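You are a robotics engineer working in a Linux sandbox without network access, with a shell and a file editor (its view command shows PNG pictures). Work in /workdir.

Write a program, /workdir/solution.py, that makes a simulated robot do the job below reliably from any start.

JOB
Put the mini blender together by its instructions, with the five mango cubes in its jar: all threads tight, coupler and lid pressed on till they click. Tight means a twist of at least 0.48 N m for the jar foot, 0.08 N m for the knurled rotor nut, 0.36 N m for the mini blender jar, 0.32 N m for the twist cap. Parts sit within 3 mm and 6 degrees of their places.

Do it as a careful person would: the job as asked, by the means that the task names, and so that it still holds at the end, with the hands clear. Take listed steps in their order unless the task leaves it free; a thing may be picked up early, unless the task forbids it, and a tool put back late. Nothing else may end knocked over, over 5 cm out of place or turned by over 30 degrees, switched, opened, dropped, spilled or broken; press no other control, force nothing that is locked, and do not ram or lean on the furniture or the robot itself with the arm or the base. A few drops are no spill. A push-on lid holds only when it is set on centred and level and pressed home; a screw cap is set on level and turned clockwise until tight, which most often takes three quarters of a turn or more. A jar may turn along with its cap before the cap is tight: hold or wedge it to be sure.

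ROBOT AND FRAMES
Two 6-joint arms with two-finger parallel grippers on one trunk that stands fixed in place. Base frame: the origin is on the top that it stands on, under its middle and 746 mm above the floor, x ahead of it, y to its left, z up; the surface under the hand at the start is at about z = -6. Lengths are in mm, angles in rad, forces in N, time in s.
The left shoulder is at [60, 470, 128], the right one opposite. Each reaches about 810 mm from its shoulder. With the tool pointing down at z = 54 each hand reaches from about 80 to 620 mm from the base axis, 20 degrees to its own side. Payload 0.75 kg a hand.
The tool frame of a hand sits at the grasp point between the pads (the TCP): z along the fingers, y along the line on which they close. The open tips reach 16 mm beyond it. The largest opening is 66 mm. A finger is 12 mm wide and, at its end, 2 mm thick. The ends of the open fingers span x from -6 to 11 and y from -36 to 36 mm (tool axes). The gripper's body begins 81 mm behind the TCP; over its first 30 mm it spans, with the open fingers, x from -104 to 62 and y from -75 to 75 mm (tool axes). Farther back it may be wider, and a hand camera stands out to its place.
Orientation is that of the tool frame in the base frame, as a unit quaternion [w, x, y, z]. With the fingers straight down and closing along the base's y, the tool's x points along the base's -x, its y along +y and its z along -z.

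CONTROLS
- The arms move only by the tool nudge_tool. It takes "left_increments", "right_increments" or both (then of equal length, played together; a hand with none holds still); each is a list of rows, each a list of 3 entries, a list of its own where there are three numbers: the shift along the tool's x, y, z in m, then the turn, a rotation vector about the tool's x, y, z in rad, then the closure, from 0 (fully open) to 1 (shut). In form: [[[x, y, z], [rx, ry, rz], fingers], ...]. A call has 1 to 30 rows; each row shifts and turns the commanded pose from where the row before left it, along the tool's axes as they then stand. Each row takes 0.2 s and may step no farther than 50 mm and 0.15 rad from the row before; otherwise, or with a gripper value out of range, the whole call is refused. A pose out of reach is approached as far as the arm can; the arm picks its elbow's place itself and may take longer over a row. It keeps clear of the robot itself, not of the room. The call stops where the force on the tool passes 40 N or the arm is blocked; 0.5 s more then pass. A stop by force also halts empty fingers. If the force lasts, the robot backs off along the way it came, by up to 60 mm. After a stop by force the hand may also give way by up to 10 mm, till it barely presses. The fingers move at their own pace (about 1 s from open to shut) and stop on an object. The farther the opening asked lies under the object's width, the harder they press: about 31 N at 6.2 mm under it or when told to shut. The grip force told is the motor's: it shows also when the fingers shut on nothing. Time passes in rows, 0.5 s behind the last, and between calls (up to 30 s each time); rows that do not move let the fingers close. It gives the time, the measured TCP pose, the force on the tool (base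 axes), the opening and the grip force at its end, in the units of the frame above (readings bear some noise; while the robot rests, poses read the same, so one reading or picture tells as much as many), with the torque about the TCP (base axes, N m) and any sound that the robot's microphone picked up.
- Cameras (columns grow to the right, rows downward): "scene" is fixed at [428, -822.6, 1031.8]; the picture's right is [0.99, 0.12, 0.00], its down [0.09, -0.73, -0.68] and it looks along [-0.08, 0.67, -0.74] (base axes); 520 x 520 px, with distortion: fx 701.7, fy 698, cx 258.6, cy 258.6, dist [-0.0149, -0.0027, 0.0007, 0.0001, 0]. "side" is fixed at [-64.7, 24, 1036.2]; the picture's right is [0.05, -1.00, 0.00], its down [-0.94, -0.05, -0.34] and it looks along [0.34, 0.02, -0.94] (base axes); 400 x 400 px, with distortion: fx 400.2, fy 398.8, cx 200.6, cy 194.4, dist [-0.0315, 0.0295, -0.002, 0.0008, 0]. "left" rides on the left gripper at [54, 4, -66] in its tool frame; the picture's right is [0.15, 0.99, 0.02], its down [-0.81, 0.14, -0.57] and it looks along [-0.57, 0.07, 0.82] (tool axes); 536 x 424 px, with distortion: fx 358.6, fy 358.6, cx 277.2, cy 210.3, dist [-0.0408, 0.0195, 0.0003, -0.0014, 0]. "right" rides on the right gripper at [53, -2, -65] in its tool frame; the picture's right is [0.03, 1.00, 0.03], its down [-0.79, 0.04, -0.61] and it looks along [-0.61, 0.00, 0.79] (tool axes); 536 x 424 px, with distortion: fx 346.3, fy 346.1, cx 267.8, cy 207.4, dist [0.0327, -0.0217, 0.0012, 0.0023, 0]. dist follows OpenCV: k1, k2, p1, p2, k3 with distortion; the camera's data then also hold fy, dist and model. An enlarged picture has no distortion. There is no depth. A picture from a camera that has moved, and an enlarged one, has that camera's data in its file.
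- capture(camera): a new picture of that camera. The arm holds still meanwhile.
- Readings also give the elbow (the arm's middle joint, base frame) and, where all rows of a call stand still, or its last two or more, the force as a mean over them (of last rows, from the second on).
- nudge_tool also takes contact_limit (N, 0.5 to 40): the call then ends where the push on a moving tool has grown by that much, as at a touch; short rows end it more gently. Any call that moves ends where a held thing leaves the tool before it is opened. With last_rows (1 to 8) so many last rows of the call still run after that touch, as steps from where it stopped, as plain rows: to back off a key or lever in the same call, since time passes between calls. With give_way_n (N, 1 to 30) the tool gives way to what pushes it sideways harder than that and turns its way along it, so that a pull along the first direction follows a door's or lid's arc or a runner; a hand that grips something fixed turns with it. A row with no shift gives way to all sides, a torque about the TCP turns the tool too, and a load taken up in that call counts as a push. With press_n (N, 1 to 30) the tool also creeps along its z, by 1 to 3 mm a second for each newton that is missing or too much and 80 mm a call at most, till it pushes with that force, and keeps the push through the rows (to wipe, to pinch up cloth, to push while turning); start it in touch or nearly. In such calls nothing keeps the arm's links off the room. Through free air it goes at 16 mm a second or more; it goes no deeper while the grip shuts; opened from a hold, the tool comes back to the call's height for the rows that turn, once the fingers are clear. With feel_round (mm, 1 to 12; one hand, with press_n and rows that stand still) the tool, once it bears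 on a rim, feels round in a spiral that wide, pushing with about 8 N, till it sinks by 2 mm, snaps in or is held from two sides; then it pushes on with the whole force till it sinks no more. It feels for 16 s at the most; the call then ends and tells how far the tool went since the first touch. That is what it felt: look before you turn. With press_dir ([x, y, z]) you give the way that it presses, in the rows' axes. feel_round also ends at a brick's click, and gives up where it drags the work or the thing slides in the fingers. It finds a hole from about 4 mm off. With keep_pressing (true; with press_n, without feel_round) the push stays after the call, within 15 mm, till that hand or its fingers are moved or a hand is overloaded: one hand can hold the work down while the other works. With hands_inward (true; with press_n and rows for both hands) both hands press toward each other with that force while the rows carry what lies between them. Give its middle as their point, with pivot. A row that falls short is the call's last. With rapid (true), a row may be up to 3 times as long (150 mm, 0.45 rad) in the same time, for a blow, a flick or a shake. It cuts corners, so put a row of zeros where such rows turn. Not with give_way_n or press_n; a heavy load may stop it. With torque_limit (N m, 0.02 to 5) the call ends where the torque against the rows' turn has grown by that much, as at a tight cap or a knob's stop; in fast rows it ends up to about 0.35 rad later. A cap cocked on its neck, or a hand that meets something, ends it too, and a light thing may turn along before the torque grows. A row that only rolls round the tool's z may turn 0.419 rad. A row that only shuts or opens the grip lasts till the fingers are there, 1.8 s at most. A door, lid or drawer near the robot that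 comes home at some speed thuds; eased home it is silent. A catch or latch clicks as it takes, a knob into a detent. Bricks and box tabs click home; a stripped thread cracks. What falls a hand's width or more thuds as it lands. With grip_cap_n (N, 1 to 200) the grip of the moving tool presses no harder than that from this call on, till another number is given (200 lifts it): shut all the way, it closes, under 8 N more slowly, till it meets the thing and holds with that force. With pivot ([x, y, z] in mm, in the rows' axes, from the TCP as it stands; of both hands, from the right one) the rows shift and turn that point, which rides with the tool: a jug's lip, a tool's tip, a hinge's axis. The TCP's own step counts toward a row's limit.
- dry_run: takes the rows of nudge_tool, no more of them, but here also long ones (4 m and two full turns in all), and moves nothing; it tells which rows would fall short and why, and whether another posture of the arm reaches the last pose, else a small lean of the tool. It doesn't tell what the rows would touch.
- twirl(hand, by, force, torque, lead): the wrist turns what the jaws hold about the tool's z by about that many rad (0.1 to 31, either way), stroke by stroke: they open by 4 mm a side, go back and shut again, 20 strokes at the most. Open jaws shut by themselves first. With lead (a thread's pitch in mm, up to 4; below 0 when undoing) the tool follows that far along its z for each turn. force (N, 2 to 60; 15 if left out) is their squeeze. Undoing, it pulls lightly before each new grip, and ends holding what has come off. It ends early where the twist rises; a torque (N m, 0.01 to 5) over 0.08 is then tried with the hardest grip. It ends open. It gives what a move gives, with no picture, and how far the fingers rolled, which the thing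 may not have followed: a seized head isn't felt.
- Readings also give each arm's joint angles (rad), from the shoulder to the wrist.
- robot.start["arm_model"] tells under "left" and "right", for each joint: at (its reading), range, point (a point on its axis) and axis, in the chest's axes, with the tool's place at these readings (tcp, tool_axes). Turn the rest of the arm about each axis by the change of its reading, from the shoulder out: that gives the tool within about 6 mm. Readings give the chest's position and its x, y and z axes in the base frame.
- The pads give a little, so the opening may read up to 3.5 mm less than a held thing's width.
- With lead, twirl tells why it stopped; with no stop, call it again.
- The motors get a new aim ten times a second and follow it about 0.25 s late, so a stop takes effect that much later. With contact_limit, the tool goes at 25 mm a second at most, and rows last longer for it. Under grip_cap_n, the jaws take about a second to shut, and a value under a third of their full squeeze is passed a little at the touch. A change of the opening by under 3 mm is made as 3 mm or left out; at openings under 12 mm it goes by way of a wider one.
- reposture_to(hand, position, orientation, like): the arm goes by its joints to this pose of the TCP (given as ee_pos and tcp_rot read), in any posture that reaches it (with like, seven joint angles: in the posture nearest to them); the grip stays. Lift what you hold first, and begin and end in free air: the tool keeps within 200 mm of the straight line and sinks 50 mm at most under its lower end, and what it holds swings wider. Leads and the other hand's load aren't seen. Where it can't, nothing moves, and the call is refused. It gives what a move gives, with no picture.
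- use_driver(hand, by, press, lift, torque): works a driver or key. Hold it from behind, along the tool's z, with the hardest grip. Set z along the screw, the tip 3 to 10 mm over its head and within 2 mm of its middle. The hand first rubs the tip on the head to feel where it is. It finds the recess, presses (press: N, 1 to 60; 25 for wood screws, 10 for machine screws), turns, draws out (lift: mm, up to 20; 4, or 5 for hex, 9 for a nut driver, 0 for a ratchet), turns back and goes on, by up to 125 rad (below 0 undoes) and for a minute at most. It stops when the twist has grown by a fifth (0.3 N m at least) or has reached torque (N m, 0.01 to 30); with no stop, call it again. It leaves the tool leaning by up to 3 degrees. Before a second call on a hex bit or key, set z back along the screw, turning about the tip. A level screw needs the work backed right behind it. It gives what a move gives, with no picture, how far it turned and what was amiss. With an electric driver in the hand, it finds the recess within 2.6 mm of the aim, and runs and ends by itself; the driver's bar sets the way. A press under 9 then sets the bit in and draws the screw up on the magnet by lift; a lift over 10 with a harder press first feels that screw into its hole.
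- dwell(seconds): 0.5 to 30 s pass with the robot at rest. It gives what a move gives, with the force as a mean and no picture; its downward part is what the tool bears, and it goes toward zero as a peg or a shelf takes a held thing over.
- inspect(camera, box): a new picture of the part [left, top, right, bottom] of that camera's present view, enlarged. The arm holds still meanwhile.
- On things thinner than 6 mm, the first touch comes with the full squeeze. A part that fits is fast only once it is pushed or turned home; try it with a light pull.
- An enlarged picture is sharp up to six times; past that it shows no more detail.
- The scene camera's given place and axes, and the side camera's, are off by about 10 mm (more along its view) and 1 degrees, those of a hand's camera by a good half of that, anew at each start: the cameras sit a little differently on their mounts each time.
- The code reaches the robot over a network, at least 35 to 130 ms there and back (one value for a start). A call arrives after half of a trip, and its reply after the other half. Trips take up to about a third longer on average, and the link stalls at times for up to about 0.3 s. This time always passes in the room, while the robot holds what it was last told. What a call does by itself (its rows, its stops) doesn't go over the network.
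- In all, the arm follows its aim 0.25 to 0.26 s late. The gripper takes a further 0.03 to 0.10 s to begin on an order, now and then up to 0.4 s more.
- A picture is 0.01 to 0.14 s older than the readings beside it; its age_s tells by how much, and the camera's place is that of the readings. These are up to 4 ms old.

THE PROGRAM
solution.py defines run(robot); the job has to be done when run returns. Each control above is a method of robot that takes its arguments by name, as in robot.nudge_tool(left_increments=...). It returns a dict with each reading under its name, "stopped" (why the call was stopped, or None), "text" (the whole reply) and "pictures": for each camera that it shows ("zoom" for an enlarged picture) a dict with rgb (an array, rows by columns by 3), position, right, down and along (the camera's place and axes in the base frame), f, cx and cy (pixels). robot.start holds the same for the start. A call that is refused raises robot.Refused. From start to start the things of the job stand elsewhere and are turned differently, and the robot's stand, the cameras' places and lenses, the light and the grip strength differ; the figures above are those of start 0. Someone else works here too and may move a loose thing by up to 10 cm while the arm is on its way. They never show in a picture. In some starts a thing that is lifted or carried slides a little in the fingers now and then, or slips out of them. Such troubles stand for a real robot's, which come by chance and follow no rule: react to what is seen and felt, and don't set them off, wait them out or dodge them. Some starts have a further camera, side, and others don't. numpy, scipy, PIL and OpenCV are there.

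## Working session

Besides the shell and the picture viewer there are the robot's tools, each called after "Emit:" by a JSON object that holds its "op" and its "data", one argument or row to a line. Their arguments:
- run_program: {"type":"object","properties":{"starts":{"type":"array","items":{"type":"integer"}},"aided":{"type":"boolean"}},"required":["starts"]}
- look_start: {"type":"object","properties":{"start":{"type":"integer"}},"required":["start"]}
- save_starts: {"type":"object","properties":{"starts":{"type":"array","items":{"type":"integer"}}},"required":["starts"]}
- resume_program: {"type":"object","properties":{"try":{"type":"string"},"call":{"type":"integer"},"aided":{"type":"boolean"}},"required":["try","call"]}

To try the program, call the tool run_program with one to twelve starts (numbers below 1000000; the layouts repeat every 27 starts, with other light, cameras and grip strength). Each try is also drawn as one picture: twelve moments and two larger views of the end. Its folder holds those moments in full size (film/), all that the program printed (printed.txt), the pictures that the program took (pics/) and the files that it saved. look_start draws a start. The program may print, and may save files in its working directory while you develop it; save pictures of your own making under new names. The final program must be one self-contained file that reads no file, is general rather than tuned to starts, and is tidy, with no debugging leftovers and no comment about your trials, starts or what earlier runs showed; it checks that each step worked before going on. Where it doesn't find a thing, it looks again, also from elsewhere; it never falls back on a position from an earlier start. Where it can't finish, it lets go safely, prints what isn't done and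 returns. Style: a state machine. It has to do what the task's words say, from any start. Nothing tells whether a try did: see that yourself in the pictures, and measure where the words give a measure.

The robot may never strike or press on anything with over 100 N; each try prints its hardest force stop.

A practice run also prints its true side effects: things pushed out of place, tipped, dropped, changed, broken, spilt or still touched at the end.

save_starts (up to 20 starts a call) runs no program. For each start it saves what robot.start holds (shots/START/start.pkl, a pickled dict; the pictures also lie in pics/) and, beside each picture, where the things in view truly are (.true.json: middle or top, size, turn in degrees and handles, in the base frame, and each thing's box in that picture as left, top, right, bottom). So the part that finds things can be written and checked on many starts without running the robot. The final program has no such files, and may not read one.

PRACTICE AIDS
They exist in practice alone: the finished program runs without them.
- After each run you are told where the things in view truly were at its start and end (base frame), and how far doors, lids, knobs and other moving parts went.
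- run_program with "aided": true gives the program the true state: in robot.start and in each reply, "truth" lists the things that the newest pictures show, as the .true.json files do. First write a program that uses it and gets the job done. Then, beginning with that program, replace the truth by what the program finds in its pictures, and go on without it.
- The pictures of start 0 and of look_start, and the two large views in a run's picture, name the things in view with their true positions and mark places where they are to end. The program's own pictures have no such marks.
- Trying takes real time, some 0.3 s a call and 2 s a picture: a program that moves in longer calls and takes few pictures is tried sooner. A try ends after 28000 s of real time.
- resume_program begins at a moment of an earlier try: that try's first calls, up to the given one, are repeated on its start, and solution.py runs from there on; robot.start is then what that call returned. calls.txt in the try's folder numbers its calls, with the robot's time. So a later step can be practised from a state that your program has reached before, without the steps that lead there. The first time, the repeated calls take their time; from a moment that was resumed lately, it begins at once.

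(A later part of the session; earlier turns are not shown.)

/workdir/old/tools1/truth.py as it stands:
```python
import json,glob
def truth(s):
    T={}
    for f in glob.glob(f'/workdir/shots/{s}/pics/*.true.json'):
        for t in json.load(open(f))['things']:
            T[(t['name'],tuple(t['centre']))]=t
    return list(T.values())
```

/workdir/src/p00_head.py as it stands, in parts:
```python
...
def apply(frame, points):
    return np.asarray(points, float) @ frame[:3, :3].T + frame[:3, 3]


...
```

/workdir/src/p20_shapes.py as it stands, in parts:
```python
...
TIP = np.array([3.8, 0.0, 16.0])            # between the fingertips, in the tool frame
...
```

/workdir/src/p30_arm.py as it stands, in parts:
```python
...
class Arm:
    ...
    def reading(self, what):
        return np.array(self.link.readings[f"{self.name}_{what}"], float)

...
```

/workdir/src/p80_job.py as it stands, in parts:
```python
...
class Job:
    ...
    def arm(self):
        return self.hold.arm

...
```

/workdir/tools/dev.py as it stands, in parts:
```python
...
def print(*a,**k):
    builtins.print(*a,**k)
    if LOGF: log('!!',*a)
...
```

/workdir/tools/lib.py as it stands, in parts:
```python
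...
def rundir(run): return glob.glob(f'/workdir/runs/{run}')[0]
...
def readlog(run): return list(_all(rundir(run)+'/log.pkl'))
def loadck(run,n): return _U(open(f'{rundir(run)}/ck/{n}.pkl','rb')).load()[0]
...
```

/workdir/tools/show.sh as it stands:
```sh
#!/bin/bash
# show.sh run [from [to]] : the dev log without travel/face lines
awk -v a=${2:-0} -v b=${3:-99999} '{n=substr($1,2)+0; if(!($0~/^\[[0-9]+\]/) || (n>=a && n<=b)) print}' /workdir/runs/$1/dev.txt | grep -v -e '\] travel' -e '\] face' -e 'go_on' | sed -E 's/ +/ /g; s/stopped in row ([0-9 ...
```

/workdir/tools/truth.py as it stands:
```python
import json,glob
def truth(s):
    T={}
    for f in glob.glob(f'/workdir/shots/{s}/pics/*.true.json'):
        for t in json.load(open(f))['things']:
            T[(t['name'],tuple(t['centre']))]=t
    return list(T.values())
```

Emit:
{"op": "run_program", "data": {
  "starts": [0,5,7,9,11,34],
  "aided": true
}}

```text
start 0: the program ran to its end; ended at 1807 s after 1008 calls; force stops 1, the hardest at 40 N; side effects: none; picture: runs/049_start0/film.png
truly, at the start (base frame, mm): mini blender base middle [422.0, 70.0, 44.0], turned 29.0 degrees; four-winged rotor middle [278.0, 427.0, 6.0], turned -37.0 degrees; sealing ring middle [397.0, 428.0, 24.0], turned 96.0 degrees; mango cube middle [245.0, -271.0, 17.0], turned 174.0 degrees; mango cube middle [261.0, -228.0, 17.0], turned -22.0 degrees; mango cube middle [324.0, -269.0, 17.0], turned -99.0 degrees; mango cube middle [320.0, -225.0, 17.0], turned 128.0 degrees; mango cube middle [175.0, -216.0, 5.0], turned -157.0 degrees; drive coupler middle [233.0, 281.0, 6.0], turned 69.0 degrees; jar foot middle [385.0, 316.0, 24.0], turned 12.0 degrees; knurled rotor nut middle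 [267.0, 364.0, 6.0], turned -156.0 degrees; mini blender jar middle [442.0, -147.0, 65.0], turned -53.0 degrees; mini blender lid middle [290.0, -126.0, 14.0], turned -42.0 degrees; twist cap middle [440.0, -245.0, 12.0], turned -26.0 degrees; small fruit board middle [310.0, -244.0, 2.0], turned 91.0 degrees; blender jar tray middle [358.0, -182.0, 1.0], turned -89.0 degrees
truly, at the end (base frame, mm): mini blender base middle [423.0, 68.0, 44.0], turned 29.0 degrees; four-winged rotor middle [423.0, 67.0, 118.0], turned 39.0 degrees; sealing ring middle [424.0, 68.0, 109.0], turned -104.0 degrees; mango cube middle [247.0, -271.0, 17.0], turned 174.0 degrees; mango cube middle [264.0, -228.0, 17.0], turned -22.0 degrees; mango cube middle [326.0, -269.0, 17.0], turned -100.0 degrees; mango cube middle [323.0, -225.0, 17.0], turned 127.0 degrees; mango cube middle [175.0, -216.0, 5.0], turned -157.0 degrees; drive coupler middle [423.0, 68.0, 90.0], turned 170.0 degrees; jar foot middle [423.0, 68.0, 108.0], turned -143.0 degrees; knurled rotor nut middle [423.0, 68.0, 135.0], turned -31.0 degrees; mini blender jar middle [477.0, -157.0, 65.0], turned -54.0 degrees; mini blender lid middle [294.0, -127.0, 14.0], turned -42.0 degrees; twist cap middle [443.0, -246.0, 12.0], turned -26.0 degrees; green mango bottle middle [403.0, -551.0, 64.0], turned 48.0 degrees; blender parts tray middle [330.0, 363.0, 8.0], turned -84.0 degrees
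coupler, pick: the fingers missed it
jar foot, regrip: the fingers met something
rotor nut, place: stopped in row 2 (left hand): the force on the tool passed its limit at 40 N (the readings are from after the stop); the commanded pose is now the measured one
rotor nut, place: it does not go in
rotor nut, regrip: the fingers met something
rotor nut, regrip: the fingers met something
jar, pick: the fingers missed it
jar, pick: the fingers missed it
jar, pick: the fingers missed it
jar, pick: the fingers missed it
jar, pick: the fingers missed it
jar, pick: the fingers missed it
Not done: jar, mango cube, mango cube, mango cube, mango cube, mango cube, lid, twist cap

start 5: the program ran to its end; ended at 1835 s after 857 calls; force stops 1, the hardest at 40 N; side effects: none; picture: runs/049_start5/film.png
truly, at the start (base frame, mm): mini blender base middle [353.0, 67.0, 43.0], turned -34.0 degrees; four-winged rotor middle [258.0, 418.0, 6.0], turned -77.0 degrees; sealing ring middle [405.0, 414.0, 25.0], turned -80.0 degrees; mango cube middle [292.0, 325.0, 9.0], turned 36.0 degrees; mango cube middle [409.0, -270.0, 16.0], turned 19.0 degrees; mango cube middle [367.0, -223.0, 16.0], turned 30.0 degrees; mango cube middle [362.0, -277.0, 16.0], turned 114.0 degrees; mango cube middle [220.0, -314.0, 5.0], turned 29.0 degrees; drive coupler middle [233.0, 288.0, 6.0], turned 5.0 degrees; jar foot middle [428.0, 300.0, 24.0], turned 7.0 degrees; knurled rotor nut middle [427.0, -237.0, 14.0], turned 168.0 degrees; mini blender jar middle [463.0, -123.0, 65.0], turned -178.0 degrees; mini blender lid middle [331.0, -143.0, 14.0], turned 45.0 degrees; twist cap middle [502.0, -247.0, 12.0], turned 164.0 degrees; blender jar tray middle [398.0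, -189.0, 1.0], turned -80.0 degrees; small fruit board middle [363.0, -256.0, 2.0], turned -84.0 degrees
truly, at the end (base frame, mm): mini blender base middle [345.0, 66.0, 43.0], turned -43.0 degrees; four-winged rotor middle [344.0, 66.0, 117.0], turned 48.0 degrees; sealing ring middle [344.0, 67.0, 108.0], turned 93.0 degrees; mango cube middle [292.0, 325.0, 9.0], turned 36.0 degrees; mango cube middle [419.0, -264.0, 16.0], turned 18.0 degrees; mango cube middle [378.0, -217.0, 16.0], turned 29.0 degrees; mango cube middle [372.0, -270.0, 16.0], turned 113.0 degrees; mango cube middle [220.0, -314.0, 5.0], turned 29.0 degrees; drive coupler middle [345.0, 66.0, 89.0], turned -73.0 degrees; jar foot middle [345.0, 66.0, 107.0], turned -127.0 degrees; knurled rotor nut middle [345.0, 66.0, 134.0], turned -1.0 degrees; mini blender jar middle [563.0, -220.0, 38.0], turned -127.0 degrees; mini blender lid middle [344.0, -136.0, 14.0], turned 44.0 degrees; twist cap middle [497.0, -276.0, 18.0], turned -159.0 degrees; ripe mango bottle middle [327.0, -587.0, 66.0], turned 1.0 degrees; blender parts tray middle [331.0, 348.0, 8.0], turned -84.0 degrees
jar, pick: the fingers missed it
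jar, place: stopped in row 2 (right hand): the force on the tool passed its limit at 40 N (the readings are from after the stop); the commanded pose is now the measured one
jar, find: it is not to be found
jar, find: it is not to be found
jar, find: it is not to be found
jar, find: it is not to be found
Not done: jar, mango cube, mango cube, mango cube, mango cube, mango cube, lid, twist cap

start 7: the program ran to its end; ended at 1533 s after 848 calls; force stops 1, the hardest at 40 N; side effects: none; picture: runs/049_start7/film.png
truly, at the start (base frame, mm): mini blender base middle [294.0, -11.0, 39.0], turned 177.0 degrees; four-winged rotor middle [276.0, 337.0, 2.0], turned 75.0 degrees; sealing ring middle [427.0, 283.0, 20.0], turned 52.0 degrees; mango cube middle [159.0, -295.0, 12.0], turned 159.0 degrees; mango cube middle [176.0, -244.0, 12.0], turned -73.0 degrees; mango cube middle [216.0, -302.0, 12.0], turned 142.0 degrees; mango cube middle [225.0, -244.0, 12.0], turned -2.0 degrees; mango cube middle [54.0, -276.0, 1.0], turned -156.0 degrees; drive coupler middle [250.0, 180.0, 2.0], turned -131.0 degrees; jar foot middle [408.0, 184.0, 19.0], turned -74.0 degrees; knurled rotor nut middle [263.0, 254.0, 2.0], turned -76.0 degrees; mini blender jar middle [354.0, -190.0, 60.0], turned 122.0 degrees; mini blender lid middle [209.0, -168.0, 10.0], turned 120.0 degrees; twist cap middle [342.0, -320.0, 8.0], turned 164.0 degrees; blender jar tray middle [263.0, -228.0, -3.0], turned -95.0 degrees; small fruit board middle [211.0, -283.0, -2.0], turned 85.0 degrees
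truly, at the end (base frame, mm): mini blender base middle [303.0, -33.0, 39.0], turned 151.0 degrees; four-winged rotor middle [302.0, -33.0, 111.0], turned 9.0 degrees; sealing ring middle [302.0, -34.0, 102.0], turned 177.0 degrees; mango cube middle [159.0, -295.0, 12.0], turned 159.0 degrees; mango cube middle [176.0, -245.0, 12.0], turned -73.0 degrees; mango cube middle [216.0, -302.0, 12.0], turned 142.0 degrees; mango cube middle [225.0, -245.0, 12.0], turned -2.0 degrees; mango cube middle [54.0, -276.0, 1.0], turned -156.0 degrees; jar foot middle [303.0, -33.0, 101.0], turned -170.0 degrees; knurled rotor nut middle [303.0, -33.0, 127.0], turned -120.0 degrees; mini blender jar middle [284.0, -28.0, 171.0], turned 165.0 degrees; mini blender lid middle [209.0, -169.0, 10.0], turned 120.0 degrees; twist cap middle [342.0, -320.0, 8.0], turned 164.0 degrees; small fruit board middle [211.0, -283.0, -2.0], turned 84.0 degrees; blender parts tray middle [341.0, 243.0, 4.0], turned -103.0 degrees; blender jar tray middle [263.0, -228.0, -3.0], turned -96.0 degrees
coupler, place: it does not go in
rotor, place: it does not go in
rotor nut, regrip: the fingers met something
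jar, regrip: the fingers met something
jar, regrip: it is not where it was
jar, regrip: it is not on its seat
jar, find: it is not to be found
jar, find: stopped in row 2 (right hand): the force on the tool passed its limit at 40 N (the readings are from after the stop); the commanded pose is now the measured one
jar, find: it is not to be found
Not done: jar, mango cube, mango cube, mango cube, mango cube, mango cube, lid, twist cap

start 9: the program ran to its end; ended at 1791 s after 866 calls; force stops 1, the hardest at 40 N; side effects: none; picture: runs/049_start9/film.png
truly, at the start (base frame, mm): mini blender base middle [342.0, -32.0, 47.0], turned -163.0 degrees; four-winged rotor middle [321.0, 332.0, 11.0], turned -134.0 degrees; sealing ring middle [492.0, 310.0, 30.0], turned 69.0 degrees; mango cube middle [341.0, 278.0, 13.0], turned -44.0 degrees; mango cube middle [239.0, -292.0, 21.0], turned -99.0 degrees; mango cube middle [288.0, -329.0, 21.0], turned -126.0 degrees; mango cube middle [289.0, -283.0, 21.0], turned -54.0 degrees; mango cube middle [340.0, -305.0, 21.0], turned -31.0 degrees; drive coupler middle [276.0, 218.0, 11.0], turned 168.0 degrees; jar foot middle [467.0, 220.0, 28.0], turned -26.0 degrees; knurled rotor nut middle [222.0, -335.0, 19.0], turned -120.0 degrees; mini blender jar middle [418.0, -245.0, 68.0], turned -62.0 degrees; mini blender lid middle [273.0, -202.0, 18.0], turned -177.0 degrees; twist cap middle [389.0, -324.0, 16.0], turned 119.0 degrees; blender jar tray middle [330.0, -262.0, 6.0], turned -98.0 degrees; blender parts tray middle [404.0, 263.0, 13.0], turned -98.0 degrees
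truly, at the end (base frame, mm): mini blender base middle [343.0, -31.0, 47.0], turned -163.0 degrees; four-winged rotor middle [343.0, -32.0, 118.0], turned 148.0 degrees; sealing ring middle [343.0, -31.0, 110.0], turned -156.0 degrees; mango cube middle [341.0, 278.0, 13.0], turned -44.0 degrees; mango cube middle [239.0, -293.0, 21.0], turned -99.0 degrees; mango cube middle [288.0, -329.0, 21.0], turned -127.0 degrees; mango cube middle [290.0, -284.0, 21.0], turned -54.0 degrees; mango cube middle [340.0, -305.0, 21.0], turned -31.0 degrees; drive coupler middle [343.0, -31.0, 91.0], turned 32.0 degrees; jar foot middle [343.0, -31.0, 109.0], turned -131.0 degrees; knurled rotor nut middle [343.0, -31.0, 134.0], turned -134.0 degrees; mini blender jar middle [173.0, 12.0, 33.0], turned 87.0 degrees; mini blender lid middle [274.0, -202.0, 18.0], turned -177.0 degrees; twist cap middle [389.0, -325.0, 16.0], turned 119.0 degrees; small fruit board middle [273.0, -315.0, 7.0], turned 82.0 degrees; blender jar tray middle [330.0, -262.0, 6.0], turned -98.0 degrees
rotor, place: it does not go in
rotor, place: it does not go in
rotor nut, regrip: the fingers met something
rotor nut, regrip: the fingers met something
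rotor nut, regrip: the fingers met something
jar, pick: the fingers missed it
jar, place: stopped in row 2 (right hand): the force on the tool passed its limit at 40 N (the readings are from after the stop); the commanded pose is now the measured one
jar, find: it is not to be found
jar, find: it is not to be found
jar, find: it is not to be found
jar, pick: no hand gets at it
Not done: jar, mango cube, mango cube, mango cube, mango cube, mango cube, lid, twist cap

start 11: the program ran to its end; ended at 2303 s after 1132 calls; force stops 0; side effects: none; picture: runs/049_start11/film.png
truly, at the start (base frame, mm): mini blender base middle [376.0, 7.0, 46.0], turned -118.0 degrees; four-winged rotor middle [280.0, 375.0, 11.0], turned 171.0 degrees; sealing ring middle [435.0, 354.0, 29.0], turned 94.0 degrees; mango cube middle [298.0, -306.0, 21.0], turned -16.0 degrees; mango cube middle [291.0, -267.0, 21.0], turned -113.0 degrees; mango cube middle [343.0, -313.0, 21.0], turned -170.0 degrees; mango cube middle [358.0, -258.0, 21.0], turned -93.0 degrees; mango cube middle [187.0, -239.0, 9.0], turned 138.0 degrees; drive coupler middle [260.0, 211.0, 11.0], turned -175.0 degrees; jar foot middle [429.0, 235.0, 28.0], turned 21.0 degrees; knurled rotor nut middle [324.0, 284.0, 11.0], turned -171.0 degrees; mini blender jar middle [470.0, -173.0, 66.0], turned 111.0 degrees; mini blender lid middle [300.0, -180.0, 18.0], turned -98.0 degrees; twist cap middle [489.0, -271.0, 16.0], turned -45.0 degrees; small fruit board middle [342.0, -287.0, 7.0], turned 96.0 degrees; blender jar tray middle [382.0, -220.0, 6.0], turned -81.0 degrees
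truly, at the end (base frame, mm): mini blender base middle [373.0, 10.0, 46.0], turned -122.0 degrees; four-winged rotor middle [374.0, 10.0, 115.0], turned 29.0 degrees; sealing ring middle [374.0, 10.0, 107.0], turned -121.0 degrees; mango cube middle [298.0, -306.0, 21.0], turned -16.0 degrees; mango cube middle [291.0, -267.0, 21.0], turned -113.0 degrees; mango cube middle [343.0, -313.0, 21.0], turned -170.0 degrees; mango cube middle [358.0, -259.0, 21.0], turned -93.0 degrees; mango cube middle [187.0, -239.0, 9.0], turned 138.0 degrees; drive coupler middle [373.0, 10.0, 89.0], turned 73.0 degrees; jar foot middle [373.0, 10.0, 106.0], turned -93.0 degrees; knurled rotor nut middle [373.0, 10.0, 131.0], turned -13.0 degrees; mini blender jar middle [375.0, -8.0, 174.0], turned -85.0 degrees; mini blender lid middle [300.0, -180.0, 18.0], turned -98.0 degrees; twist cap middle [489.0, -271.0, 16.0], turned -45.0 degrees; small fruit board middle [342.0, -287.0, 7.0], turned 96.0 degrees; blender parts tray middle [360.0, 295.0, 13.0], turned -88.0 degrees
rotor, place: it does not go in
rotor nut, regrip: the fingers met something
rotor nut, regrip: the fingers met something
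jar, place: it does not go in
jar, find: it is not to be found
jar, find: it is not to be found
jar, find: it is not to be found
jar, find: it is not to be found
jar, find: it is not to be found
Not done: jar, mango cube, mango cube, mango cube, mango cube, mango cube, lid, twist cap

start 34: the program ran to its end; ended at 1864 s after 1163 calls; force stops 0; side effects: none; picture: runs/049_start34/film.png
truly, at the start (base frame, mm): mini blender base middle [294.0, -11.0, 39.0], turned 177.0 degrees; four-winged rotor middle [276.0, 337.0, 2.0], turned 75.0 degrees; sealing ring middle [427.0, 283.0, 20.0], turned 52.0 degrees; mango cube middle [159.0, -295.0, 12.0], turned 159.0 degrees; mango cube middle [176.0, -244.0, 12.0], turned -73.0 degrees; mango cube middle [216.0, -302.0, 12.0], turned 142.0 degrees; mango cube middle [225.0, -244.0, 12.0], turned -2.0 degrees; mango cube middle [54.0, -276.0, 1.0], turned -156.0 degrees; drive coupler middle [250.0, 180.0, 2.0], turned -131.0 degrees; jar foot middle [408.0, 184.0, 19.0], turned -74.0 degrees; knurled rotor nut middle [263.0, 254.0, 2.0], turned -76.0 degrees; mini blender jar middle [354.0, -190.0, 60.0], turned 122.0 degrees; mini blender lid middle [209.0, -168.0, 10.0], turned 120.0 degrees; twist cap middle [342.0, -320.0, 8.0], turned 164.0 degrees; mini blender leaflet middle [547.0, -38.0, 114.0], turned -99.0 degrees; blender jar tray middle [263.0, -228.0, -3.0], turned -95.0 degrees
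truly, at the end (base frame, mm): mini blender base middle [297.0, -17.0, 39.0], turned 170.0 degrees; four-winged rotor middle [297.0, -17.0, 111.0], turned -118.0 degrees; sealing ring middle [297.0, -17.0, 102.0], turned -126.0 degrees; mango cube middle [299.0, 7.0, 134.0], turned 93.0 degrees; mango cube middle [276.0, -22.0, 113.0], turned 13.0 degrees; mango cube middle [291.0, 4.0, 112.0], turned -175.0 degrees; mango cube middle [315.0, -3.0, 125.0], turned -18.0 degrees; mango cube middle [308.0, -34.0, 114.0], turned -124.0 degrees; drive coupler middle [297.0, -17.0, 84.0], turned 154.0 degrees; jar foot middle [297.0, -17.0, 101.0], turned -151.0 degrees; knurled rotor nut middle [297.0, -17.0, 127.0], turned -45.0 degrees; mini blender jar middle [313.0, -7.0, 170.0], turned 31.0 degrees; mini blender lid middle [297.0, -17.0, 241.0], turned -121.0 degrees; twist cap middle [297.0, -17.0, 261.0], turned -134.0 degrees; blender parts tray middle [341.0, 243.0, 4.0], turned -103.0 degrees; small fruit board middle [212.0, -283.0, -2.0], turned 84.0 degrees
rotor, place: it does not go in
rotor nut, regrip: the fingers met something
The blender is together.
```

```bash
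cd /workdir; for s in 0 5 9; do echo "=== $s"; n=$(grep -m1 '== jar:find' runs/049_start$s/dev.txt | sed -E 's/\[([0-9]+)\].*/\1/'); tools/show.sh 049_start$s $n | grep -v -e '>> nudge_tool TORQUE' -e unseen -e hint -e '==' | head -16 | cut -c1-250; done
```

```text
=== 0
[895] measure sealing ring rel [1.3 0.1 -0.5] tilt [0 0] | moved [0.2 0.8 -0.9] own [-0.1 -0.1 0](0.77) [0 0 -0](0.88) other [1.3 2.2 -1](0.94) [0.3 0.8 -0.2](0.79) TRUE [1 0 0.1] yaw -104 tilt 0 base yaw 29 tilt 0 [423, 68]
[899] located jar at [441.3 -131.4 -0.1] off [11 0.1 1.9]
[899] plan jar right lean -0.8 merit -1.61
[901] seat at [435.1 67.2 -4.6] off [12.1 -0.8 1.4] 0.71
[903] take jar at [441.2 -132.5 -0.3] off [10.9 -1.1 1.7] 0.69
[908] gripped 60.1 41.8 [-1.3 0.3 -0.3] [0.7 -4.7 -8.2]
[908] !! jar, pick: the fingers missed it
[916] located jar at [446.6 -133.1 -0.2] off [10.9 0.7 1.8]
[916] plan jar right lean -0.8 merit -1.61
[918] seat at [435.1 67.1 -4.6] off [12.1 -0.9 1.4] 0.7
[920] take jar at [446.6 -134.2 -0.4] off [10.8 -0.4 1.6] 0.65
[928] gripped 60.4 41.8 [-0.1 -0.5 -1.6] [1.9 -5.2 -8.4]
[928] !! jar, pick: the fingers missed it
[936] located jar at [450.8 -134 -0.1] off [10.8 0.6 1.9]
[936] plan jar right lean -0.8 merit -1.61
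[938] seat at [435 67.2 -4.6] off [12 -0.8 1.4] 0.68
=== 5
[562] measure sealing ring rel [-0.6 1 -0.7] tilt [-0.4 -0.1] | moved [-0.2 0.7 -0.8] own [0.1 -0.1 -0.3](0.74) [-0.1 0 0.1](0.88) other [0.8 2.1 -0.3](0.78) [0.2 0.7 0.2](0.79) TRUE [-1 1 0.6] yaw 93 tilt 0 base yaw -43 tilt 0 [345, 66]
[566] located jar at [479.1 -122.6 1.1] off [-3.3 -0.3 2.8]
[566] plan jar right lean -0.7 merit -0.44
[569] seat at [342 66.4 -3.7] off [-3 0.4 2.6] 0.7
[571] take jar at [480.8 -122 1.2] off [-1.7 0.4 2.9] 0.62
[579] gripped 56.7 31.4 [-1.4 -2 -3.4] [-3.9 -5.7 -13.7]
[579] !! jar, pick: the fingers missed it
[587] located jar at [495.7 -116.5 1.2] off [-3.6 -0.2 2.9]
[587] plan jar right lean -0.7 merit -0.44
[589] seat at [341.9 66.5 -3.7] off [-3.1 0.5 2.6] 0.69
[591] take jar at [496.2 -116.3 1.2] off [-3.1 -0.1 3] 0.71
[606] gripped 30.8 31.4 [-0.2 -1.2 2.9] [-1.3 -1.9 -0.9]
[614] measure jar rel [4.4 2.8 21.5] tilt [-0.7 -0.1] | moved [3.7 2.6 -3.1] own [-0.3 -0.6 1.4](0.50) [0.4 0.1 -1.5](0.55) other [1.2 1.6 -1.6](0.45) [-0 0.3 -0.8](0.65) TRUE [1.5 8.8 15.2] yaw -54 tilt 4 base yaw -43 tilt 0 [345, 66]
[620] >> nudge_tool stopped in row 2 (right hand): the force on the tool passed its limit at 40 N (the readings are from after the stop) 
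[620] !! jar, place: stopped in row 2 (right hand): the force on the tool passed its limit at 40 N (the readings are from after the stop)
[684] !! jar, find: it is not to be found
=== 9
[575] measure sealing ring rel [-0.1 0.9 1.3] tilt [1.8 0.6] | moved [-0.4 1.1 1.4] own [-0.7 0.7 2](0.78) [0.3 -0.4 -0.9](0.90) other [3.9 -0.2 -3.4](0.78) [1.4 -0.6 -0.7](0.80) TRUE [0 0 0.5] yaw -156 tilt 0 base yaw -164 tilt 0 [343, -31]
[579] located jar at [413 -226.1 5.1] off [3.9 2.1 2.1]
[579] plan jar right lean -0.6 merit 0.32
[581] seat at [345.5 -28.7 0.8] off [2.5 2.3 1.8] 0.73
[583] take jar at [413.1 -226 4.7] off [4 2.3 1.7] 0.71
[587] gripped 50.0 39.8 [-1 0.8 2] [-0.3 0.2 -6.7]
[587] !! jar, pick: the fingers missed it
[595] located jar at [415.6 -230.4 4.8] off [4 3.1 1.8]
[595] plan jar right lean -0.6 merit 0.32
[597] seat at [345.7 -28.9 0.8] off [2.7 2.1 1.8] 0.72
[599] take jar at [415.6 -230.8 4.5] off [4.1 2.7 1.5] 0.74
[609] gripped 42.9 39.8 [1.1 0.2 0.3] [-0 -0.4 -2.8]
[616] measure jar rel [-1.1 1.5 27] tilt [0.3 0.8] | moved [1.2 3 -1.6] own [0.7 0.9 -1.8](0.46) [-0.2 -0.3 0.6](0.67) other [-1 -3.3 0.9](0.40) [-1.1 0.2 2.2](0.60) TRUE [-11.6 12.5 14.5] yaw 113 tilt 3 base yaw -164 tilt 0 [343, -31]
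[623] >> nudge_tool stopped in row 2 (right hand): the force on the tool passed its limit at 40 N (the readings are from after the stop) 
[623] !! jar, place: stopped in row 2 (right hand): the force on the tool passed its limit at 40 N (the readings are from after the stop)
[684] !! jar, find: it is not to be found
```

```bash
cd /workdir && for s in 7 11; do echo "=== $s"; n=$(grep -m1 '== jar:find' runs/049_start$s/dev.txt | sed -E 's/\[([0-9]+)\].*/\1/'); tools/show.sh 049_start$s $n | grep -v -e '>> nudge_tool TORQUE' -e hint -e '==' | head -$((s==7?30:14)) | cut -c1-250; done
```

```text
=== 7
[633] measure sealing ring rel [0.2 -0.2 -0.2] tilt [-0.4 0.7] | moved [-5 4.2 -0.4] own [-0.2 0 -0.3](0.84) [0 0 0](0.90) other [1.6 1.5 -1.1](0.74) [0.8 0.8 -0.4](0.80) TRUE [0 -1 -0.2] yaw -159 tilt 0 base yaw 174 tilt 0 [290, -7]
[637] located jar at [372.7 -199 -4.9] off [8.7 7.1 0.9]
[637] plan jar right lean -0.5 merit 0.38
[640] seat at [297.2 -2.4 -9.6] off [7.2 4.6 0.1] 0.72
[642] take jar at [373.3 -200.1 -4.9] off [9.3 6 0.9] 0.64
[653] gripped 44.0 44.5 [0.8 -0.5 -0] [-0.3 0.4 -0.3]
[660] measure jar rel [0 -3.5 20.3] tilt [0.7 0.7] | moved [-2.3 0.9 -3.5] own [-0.1 -1.1 0.3](0.52) [0 0.3 -1.6](0.62) other [0.4 2.4 1.4](0.67) [0.5 -1.6 0.5](0.70) TRUE [0.6 -0.8 19.6] yaw -53 tilt 1 base yaw 174 tilt 0 [290, -7]
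[668] measure jar rel [0.7 4.8 14.8] tilt [-0.5 -1.7] | moved [-0.6 3.9 -0.4] own [0 0.2 0.1](0.68) [0.1 0.1 -0.9](0.59) other [0.4 -0.7 1.7](0.68) [0.3 -2 1.1](0.65) TRUE [0 2.8 14.1] yaw -51 tilt 2 base yaw 174 tilt 0 [290, -7]
[682] measure jar rel [-1.3 0.8 13.7] tilt [0.6 -0.2] | moved [-1.1 1.1 -0] own [-0 0.3 0.3](0.74) [0 0.1 -0.6](0.62) other [0.4 -1.2 1.6](0.63) [0.4 -2.3 1](0.62) TRUE [-1 0.8 13.1] yaw -51 tilt 1 base yaw 174 tilt 0 [290, -7]
[688] measure jar rel [0.1 0.4 13] tilt [0.2 -0] | moved [-0.9 0.6 0.2] own [-0.2 0.3 0.2](0.68) [0.1 0 -0.6](0.59) other [0.9 -1.3 1.5](0.63) [0.7 -2.1 1.1](0.64) TRUE [0 -0.2 13.1] yaw -51 tilt 0 base yaw 174 tilt 0 [290, -7]
[689] lower 8.3 reached 11.0 [-0.8 -0.2] TRUE [1 0.8 11.1]
[690] lower 3.3 reached 6.0 [-0.2 0.8] TRUE [0 -0.2 5.6]
[691] lower -1.7 reached 3.6 [-0.6 1] TRUE [0.3 -1 3.1]
[695] measure jar rel [-0.1 -0.2 2.6] tilt [-0.2 0] | moved [-0.6 0.5 -1.2] own [-0 0.2 0.1](0.78) [0 0.1 -0.8](0.64) other [0.8 -0 2.2](0.65) [0.8 -1.9 1.3](0.65) TRUE [0.3 -1 3.1] yaw -52 tilt 0 base yaw 174 tilt 0 [290, -7]
[697] stroke 25 None turned 62 M [-0.24 0.27 0.11] 51.5 [0.1 -2.6 2.1] TRUE [-0.3 -1.6 2.1] yaw -114 tilt 1 base yaw 174 tilt 1 [290, -8]
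[704] measure jar rel [-0 0.3 2] tilt [-0.1 0.2] | moved [0.3 2.4 -0.3] own [0.1 0.2 -0.1](0.81) [-0.1 0.1 -1.2](0.56) other [0.2 -0 2.2](0.69) [0.4 -1.1 1.6](0.65) TRUE [-0.3 -0.6 2.1] yaw -114 tilt 0 base yaw 173 tilt 0 [290, -7]
[704] plan turn jar right lean 0.6 grip 82.4 merit 1.7179938779914945
[707] take jar at [296.1 0.2 107.5] off [6.4 7.8 1.3] 0.8
[710] !! jar, regrip: the fingers met something
[716] measure jar rel [-0.6 1.5 2.4] tilt [0.4 -0] | moved [-2.5 2.6 4.9] own [-0.7 1.1 0.1](0.61) -- other [1.3 -0.9 1.5](0.70) [1 -0.8 1.2](0.65) TRUE [-0.6 -0.5 2.1] yaw -113 tilt 0 base yaw 173 tilt 0 [290, -7]
[716] plan turn jar left lean 0.6 grip 82.4 merit 1.7179938779914945
[719] unseen left jar 0.28
[719] !! jar, regrip: it is not where it was
[720] unseen left jar 0.27
[721] unseen right jar 0.23
[722] unseen right stack 0.25
[722] measure jar rel [-0.6 1.5 2.4] tilt [0 -0] | moved [0 0 0] own -- -- other -- -- TRUE [-0.6 0.4 2.1] yaw -135 tilt 0 base yaw 151 tilt 0 [304, -32]
[722] !! jar, regrip: it is not on its seat
[762] unseen left jar 0.29
[769] unseen left jar 0.29
=== 11
[791] measure sealing ring rel [-0.4 0.2 1.7] tilt [1.4 0.8] | moved [-1.5 0.7 2.5] own [-1.1 0.5 2.7](0.73) [0.4 -0.4 -0.9](0.92) other [3.6 1.4 -3.5](0.82) [1.2 0.4 -0.5](0.84) TRUE [1 0 0.4] yaw -119 tilt 0 base yaw -120 tilt 0 [374, 8]
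[795] located jar at [476.3 -190.7 3.6] off [-0.2 -0.9 0.6]
[795] plan jar right lean -0.7 merit -0.09
[797] seat at [374.8 5.8 0.2] off [0.8 -2.2 0.9] 0.69
[799] take jar at [476.4 -191.1 3.5] off [-0 -1.3 0.5] 0.71
[804] gripped 25.9 28.8 [-0.6 1.3 -0.3] [-1.9 -0.2 -1]
[812] measure jar rel [5.5 1.7 27.8] tilt [-1 -1] | moved [3 5.2 -0.7] own [0.4 0.5 -0.8](0.80) [-0.2 -0.1 -0.3](0.65) other [0.6 -2.6 1.2](0.49) [0.8 -1.5 1.2](0.66) TRUE [6 0 26.5] yaw -90 tilt 2 base yaw -120 tilt 0 [374, 8]
[821] measure jar rel [1.3 1.2 14.1] tilt [-0.4 -0.9] | moved [0.4 1.1 0.1] own [0 0 -0.7](0.81) [-0 0 -0.1](0.60) other [0.8 -0.9 1.8](0.66) [0.9 -1.5 1.3](0.65) TRUE [2.3 -0 13] yaw -91 tilt 1 base yaw -120 tilt 0 [374, 8]
[836] measure jar rel [0.7 0.8 13] tilt [-0.3 -0.1] | moved [-0 0 0.4] own [-0 0.1 -0.3](0.90) [-0 0 -0.2](0.62) other [0.8 -0.8 1.6](0.58) [0.9 -1.3 1.2](0.66) TRUE [1.3 -0 12.5] yaw -91 tilt 0 base yaw -120 tilt 0 [374, 8]
[837] lower 8.3 reached 12.1 [-5.7 2.7] TRUE [0.4 -0.1 3]
[838] lower 3.3 reached 16.5 [-4.9 4.2] TRUE [0.1 0.9 3]
[841] unseen left jar 0.32
[842] measure jar rel [6.3 -5.9 15.3] tilt [-1.3 -0.5] | moved [-1.3 -1.2 0.1] own [-0.2 -0.1 0.1](0.37) [-0 0.1 -0.3](0.61) other -- [0.6 -1.6 1](0.64) TRUE [0.1 0.9 3] yaw -84 tilt 1 base yaw -122 tilt 0 [374, 10]
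[842] !! jar, place: it does not go in
```

```bash
cd /workdir && cat > tools/trace.py <<'E'
# trace.py run from to : readings per call
exec(open('/workdir/tools/lib.py').read())
r,a,b=sys.argv[1],int(sys.argv[2]),int(sys.argv[3])
ck=max(int(os.path.basename(f)[:-4]) for f in glob.glob(rundir(r)+'/ck/*.pkl') if int(os.path.basename(f)[:-4])<=a)
job=loadck(r,ck); print('base',job.room.base.place)
for n,name,k,rep in readlog(r):
    if a<=n<=b and name=='nudge_tool':
        job.link.readings.update(rep); arm=[x for x in job.room.arms if x.name+'_increments' in k][0]
        print(n,arm.name[0],len(k[arm.name+'_increments']),'tip',(apply(arm.frame,TIP)-job.room.base.place).round(1),'q',arm.joints,'F',arm.reading('wrist_force').round(0),'M',arm.reading('torque'),'op',arm.opening,(rep['stopped'] or '')[25:60])
E
python3 tools/trace.py 049_start7 697 719; grep -e '^\[70[4-9]\]' -e '^\[71[0-9]\]' runs/049_start7/dev.txt | grep -e travel -e face; for s in 0 7 9 11 34; do grep -B3 '!! .*met something' runs/049_start$s/dev.txt | grep -e 'plan turn' -e '!!' | cut -c1-70 | paste - - | sed "s/^/$s /"; done
```

```text
base [296.53  -0.71  -8.65]
697 r 26 tip [  6.1  19.1 226.4] q [ 1.07 -1.06  1.03  0.05  1.22  2.92] F [ 8. 13. 14.] M [-0.24  0.27  0.11] op 51.5 
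698 r 5 tip [  6.1  19.3 226.3] q [ 1.08 -1.06  1.03  0.05  1.22  2.92] F [ 8. 17.  1.] M [-0.21  0.17  0.03] op 51.5 
699 r 5 tip [  5.4  18.9 230.1] q [ 1.08 -1.07  1.03  0.05  1.22  2.91] F [ 6. 11.  2.] M [ 0.02 -0.07 -0.02] op 28.5 
700 r 10 tip [ -2.7  -6.  282.4] q [ 1.06 -1.16  0.98  0.06  1.34  2.92] F [-0.  2. -6.] M [ 0.16 -0.19 -0.06] op 28.5 
705 r 30 tip [ -2.   -7.9 278. ] q [ 0.93 -0.93  0.66  0.38  1.68  0.21] F [ -9. -12.  -8.] M [ 0.13 -0.19 -0.15] op 31.3 
706 r 18 tip [  5.5  -6.6 276.3] q [ 0.87 -0.77  0.42  0.56  1.88 -1.31] F [-9. -9. -6.] M [ 0.06 -0.13 -0.12] op 31.3 
708 r 2 tip [  3.1  -2.4 265.1] q [ 0.87 -0.77  0.47  0.56  1.85 -1.32] F [3. 3. 5.] M [-0.25 -0.03  0.09] op 31.3 
709 r 2 tip [  1.2  -1.3 264.1] q [ 0.88 -0.78  0.48  0.56  1.84 -1.32] F [4. 3. 4.] M [-0.25 -0.05  0.09] op 31.3 
710 r 10 tip [-15.2  17.2 218.1] q [ 0.93 -0.79  0.66  0.54  1.69 -1.36] F [12. 13.  6.] M [-0.1   0.17  0.12] op 31.3 
711 r 4 tip [-15.3  18.2 218.1] q [ 0.93 -0.8   0.67  0.54  1.68 -1.38] F [ 9.  9. 11.] M [-0.12 -0.27 -0.01] op 31.0 
712 r 5 tip [-15.3  18.2 218.1] q [ 0.93 -0.8   0.67  0.54  1.68 -1.38] F [ 8. 10. 10.] M [-0.12 -0.27 -0.02] op 31.0 
713 r 11 tip [  8.1  -0.6 254.6] q [ 0.87 -0.71  0.39  0.57  1.89 -1.3 ] F [-13. -14.  -8.] M [ 0.11 -0.18 -0.14] op 31.3 
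717 r 26 tip [-140.8 -130.9  230.4] q [ 1.51 -1.71  1.8  -0.47  1.11  0.85] F [1. 8. 3.] M [-0.18  0.09 -0.1 ] op 66.0 
718 l 30 tip [ -8.1  -0.4 270.7] q [-1.34 -0.79  0.46  0.55  1.79 -1.32] F [-3. 12. -7.] M [-0.18  0.02 -0.12] op 30.1 
[704] travel right [301.91  -5.57 260.88] level 0 spare 48 47
[716] face right [296.35  -1.55 115.41] 320 [0.5 0. ] [ 0.1  0.  -0.3  0. ]
[716] travel right [ 154.32 -135.12  227.81] level 0 spare 32 25
[717] travel left [289.07  -1.01 261.57] level 0 spare 8 29
0 [329] plan turn jar foot left lean 0.4 grip 76 merit 1.0	[334] !! jar foot, regrip: the fingers met something
0 [683] plan turn rotor nut left lean 0.3 grip 18.2 merit 2.342526803190	[700] !! rotor nut, regrip: the fingers met something
0 [707] plan turn rotor nut left lean 0.4 grip 18.2 merit 2.367059728390	[712] !! rotor nut, regrip: the fingers met something
7 [473] plan turn rotor nut left lean 0.0 grip 18.2 merit 5.846852994181	[479] !! rotor nut, regrip: the fingers met something
7 [704] plan turn jar right lean 0.6 grip 82.4 merit 1.7179938779914945	[710] !! jar, regrip: the fingers met something
9 [340] plan turn rotor nut right lean 0.0 grip 18.2 merit 5.84685299418	[347] !! rotor nut, regrip: the fingers met something
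9 [417] plan turn rotor nut right lean 0.0 grip 18.2 merit 5.84685299418	[423] !! rotor nut, regrip: the fingers met something
9 [489] plan turn rotor nut right lean 0.0 grip 18.2 merit 3.10624714541	[495] !! rotor nut, regrip: the fingers met something
11 [508] plan turn rotor nut left lean 0.4 grip 18.2 merit 2.105260340591	[514] !! rotor nut, regrip: the fingers met something
11 [563] plan turn rotor nut left lean 0.4 grip 18.2 merit 2.105260340591	[576] !! rotor nut, regrip: the fingers met something
34 [559] plan turn rotor nut left lean 0.0 grip 18.2 merit 5.846852994181	[575] !! rotor nut, regrip: the fingers met something
```

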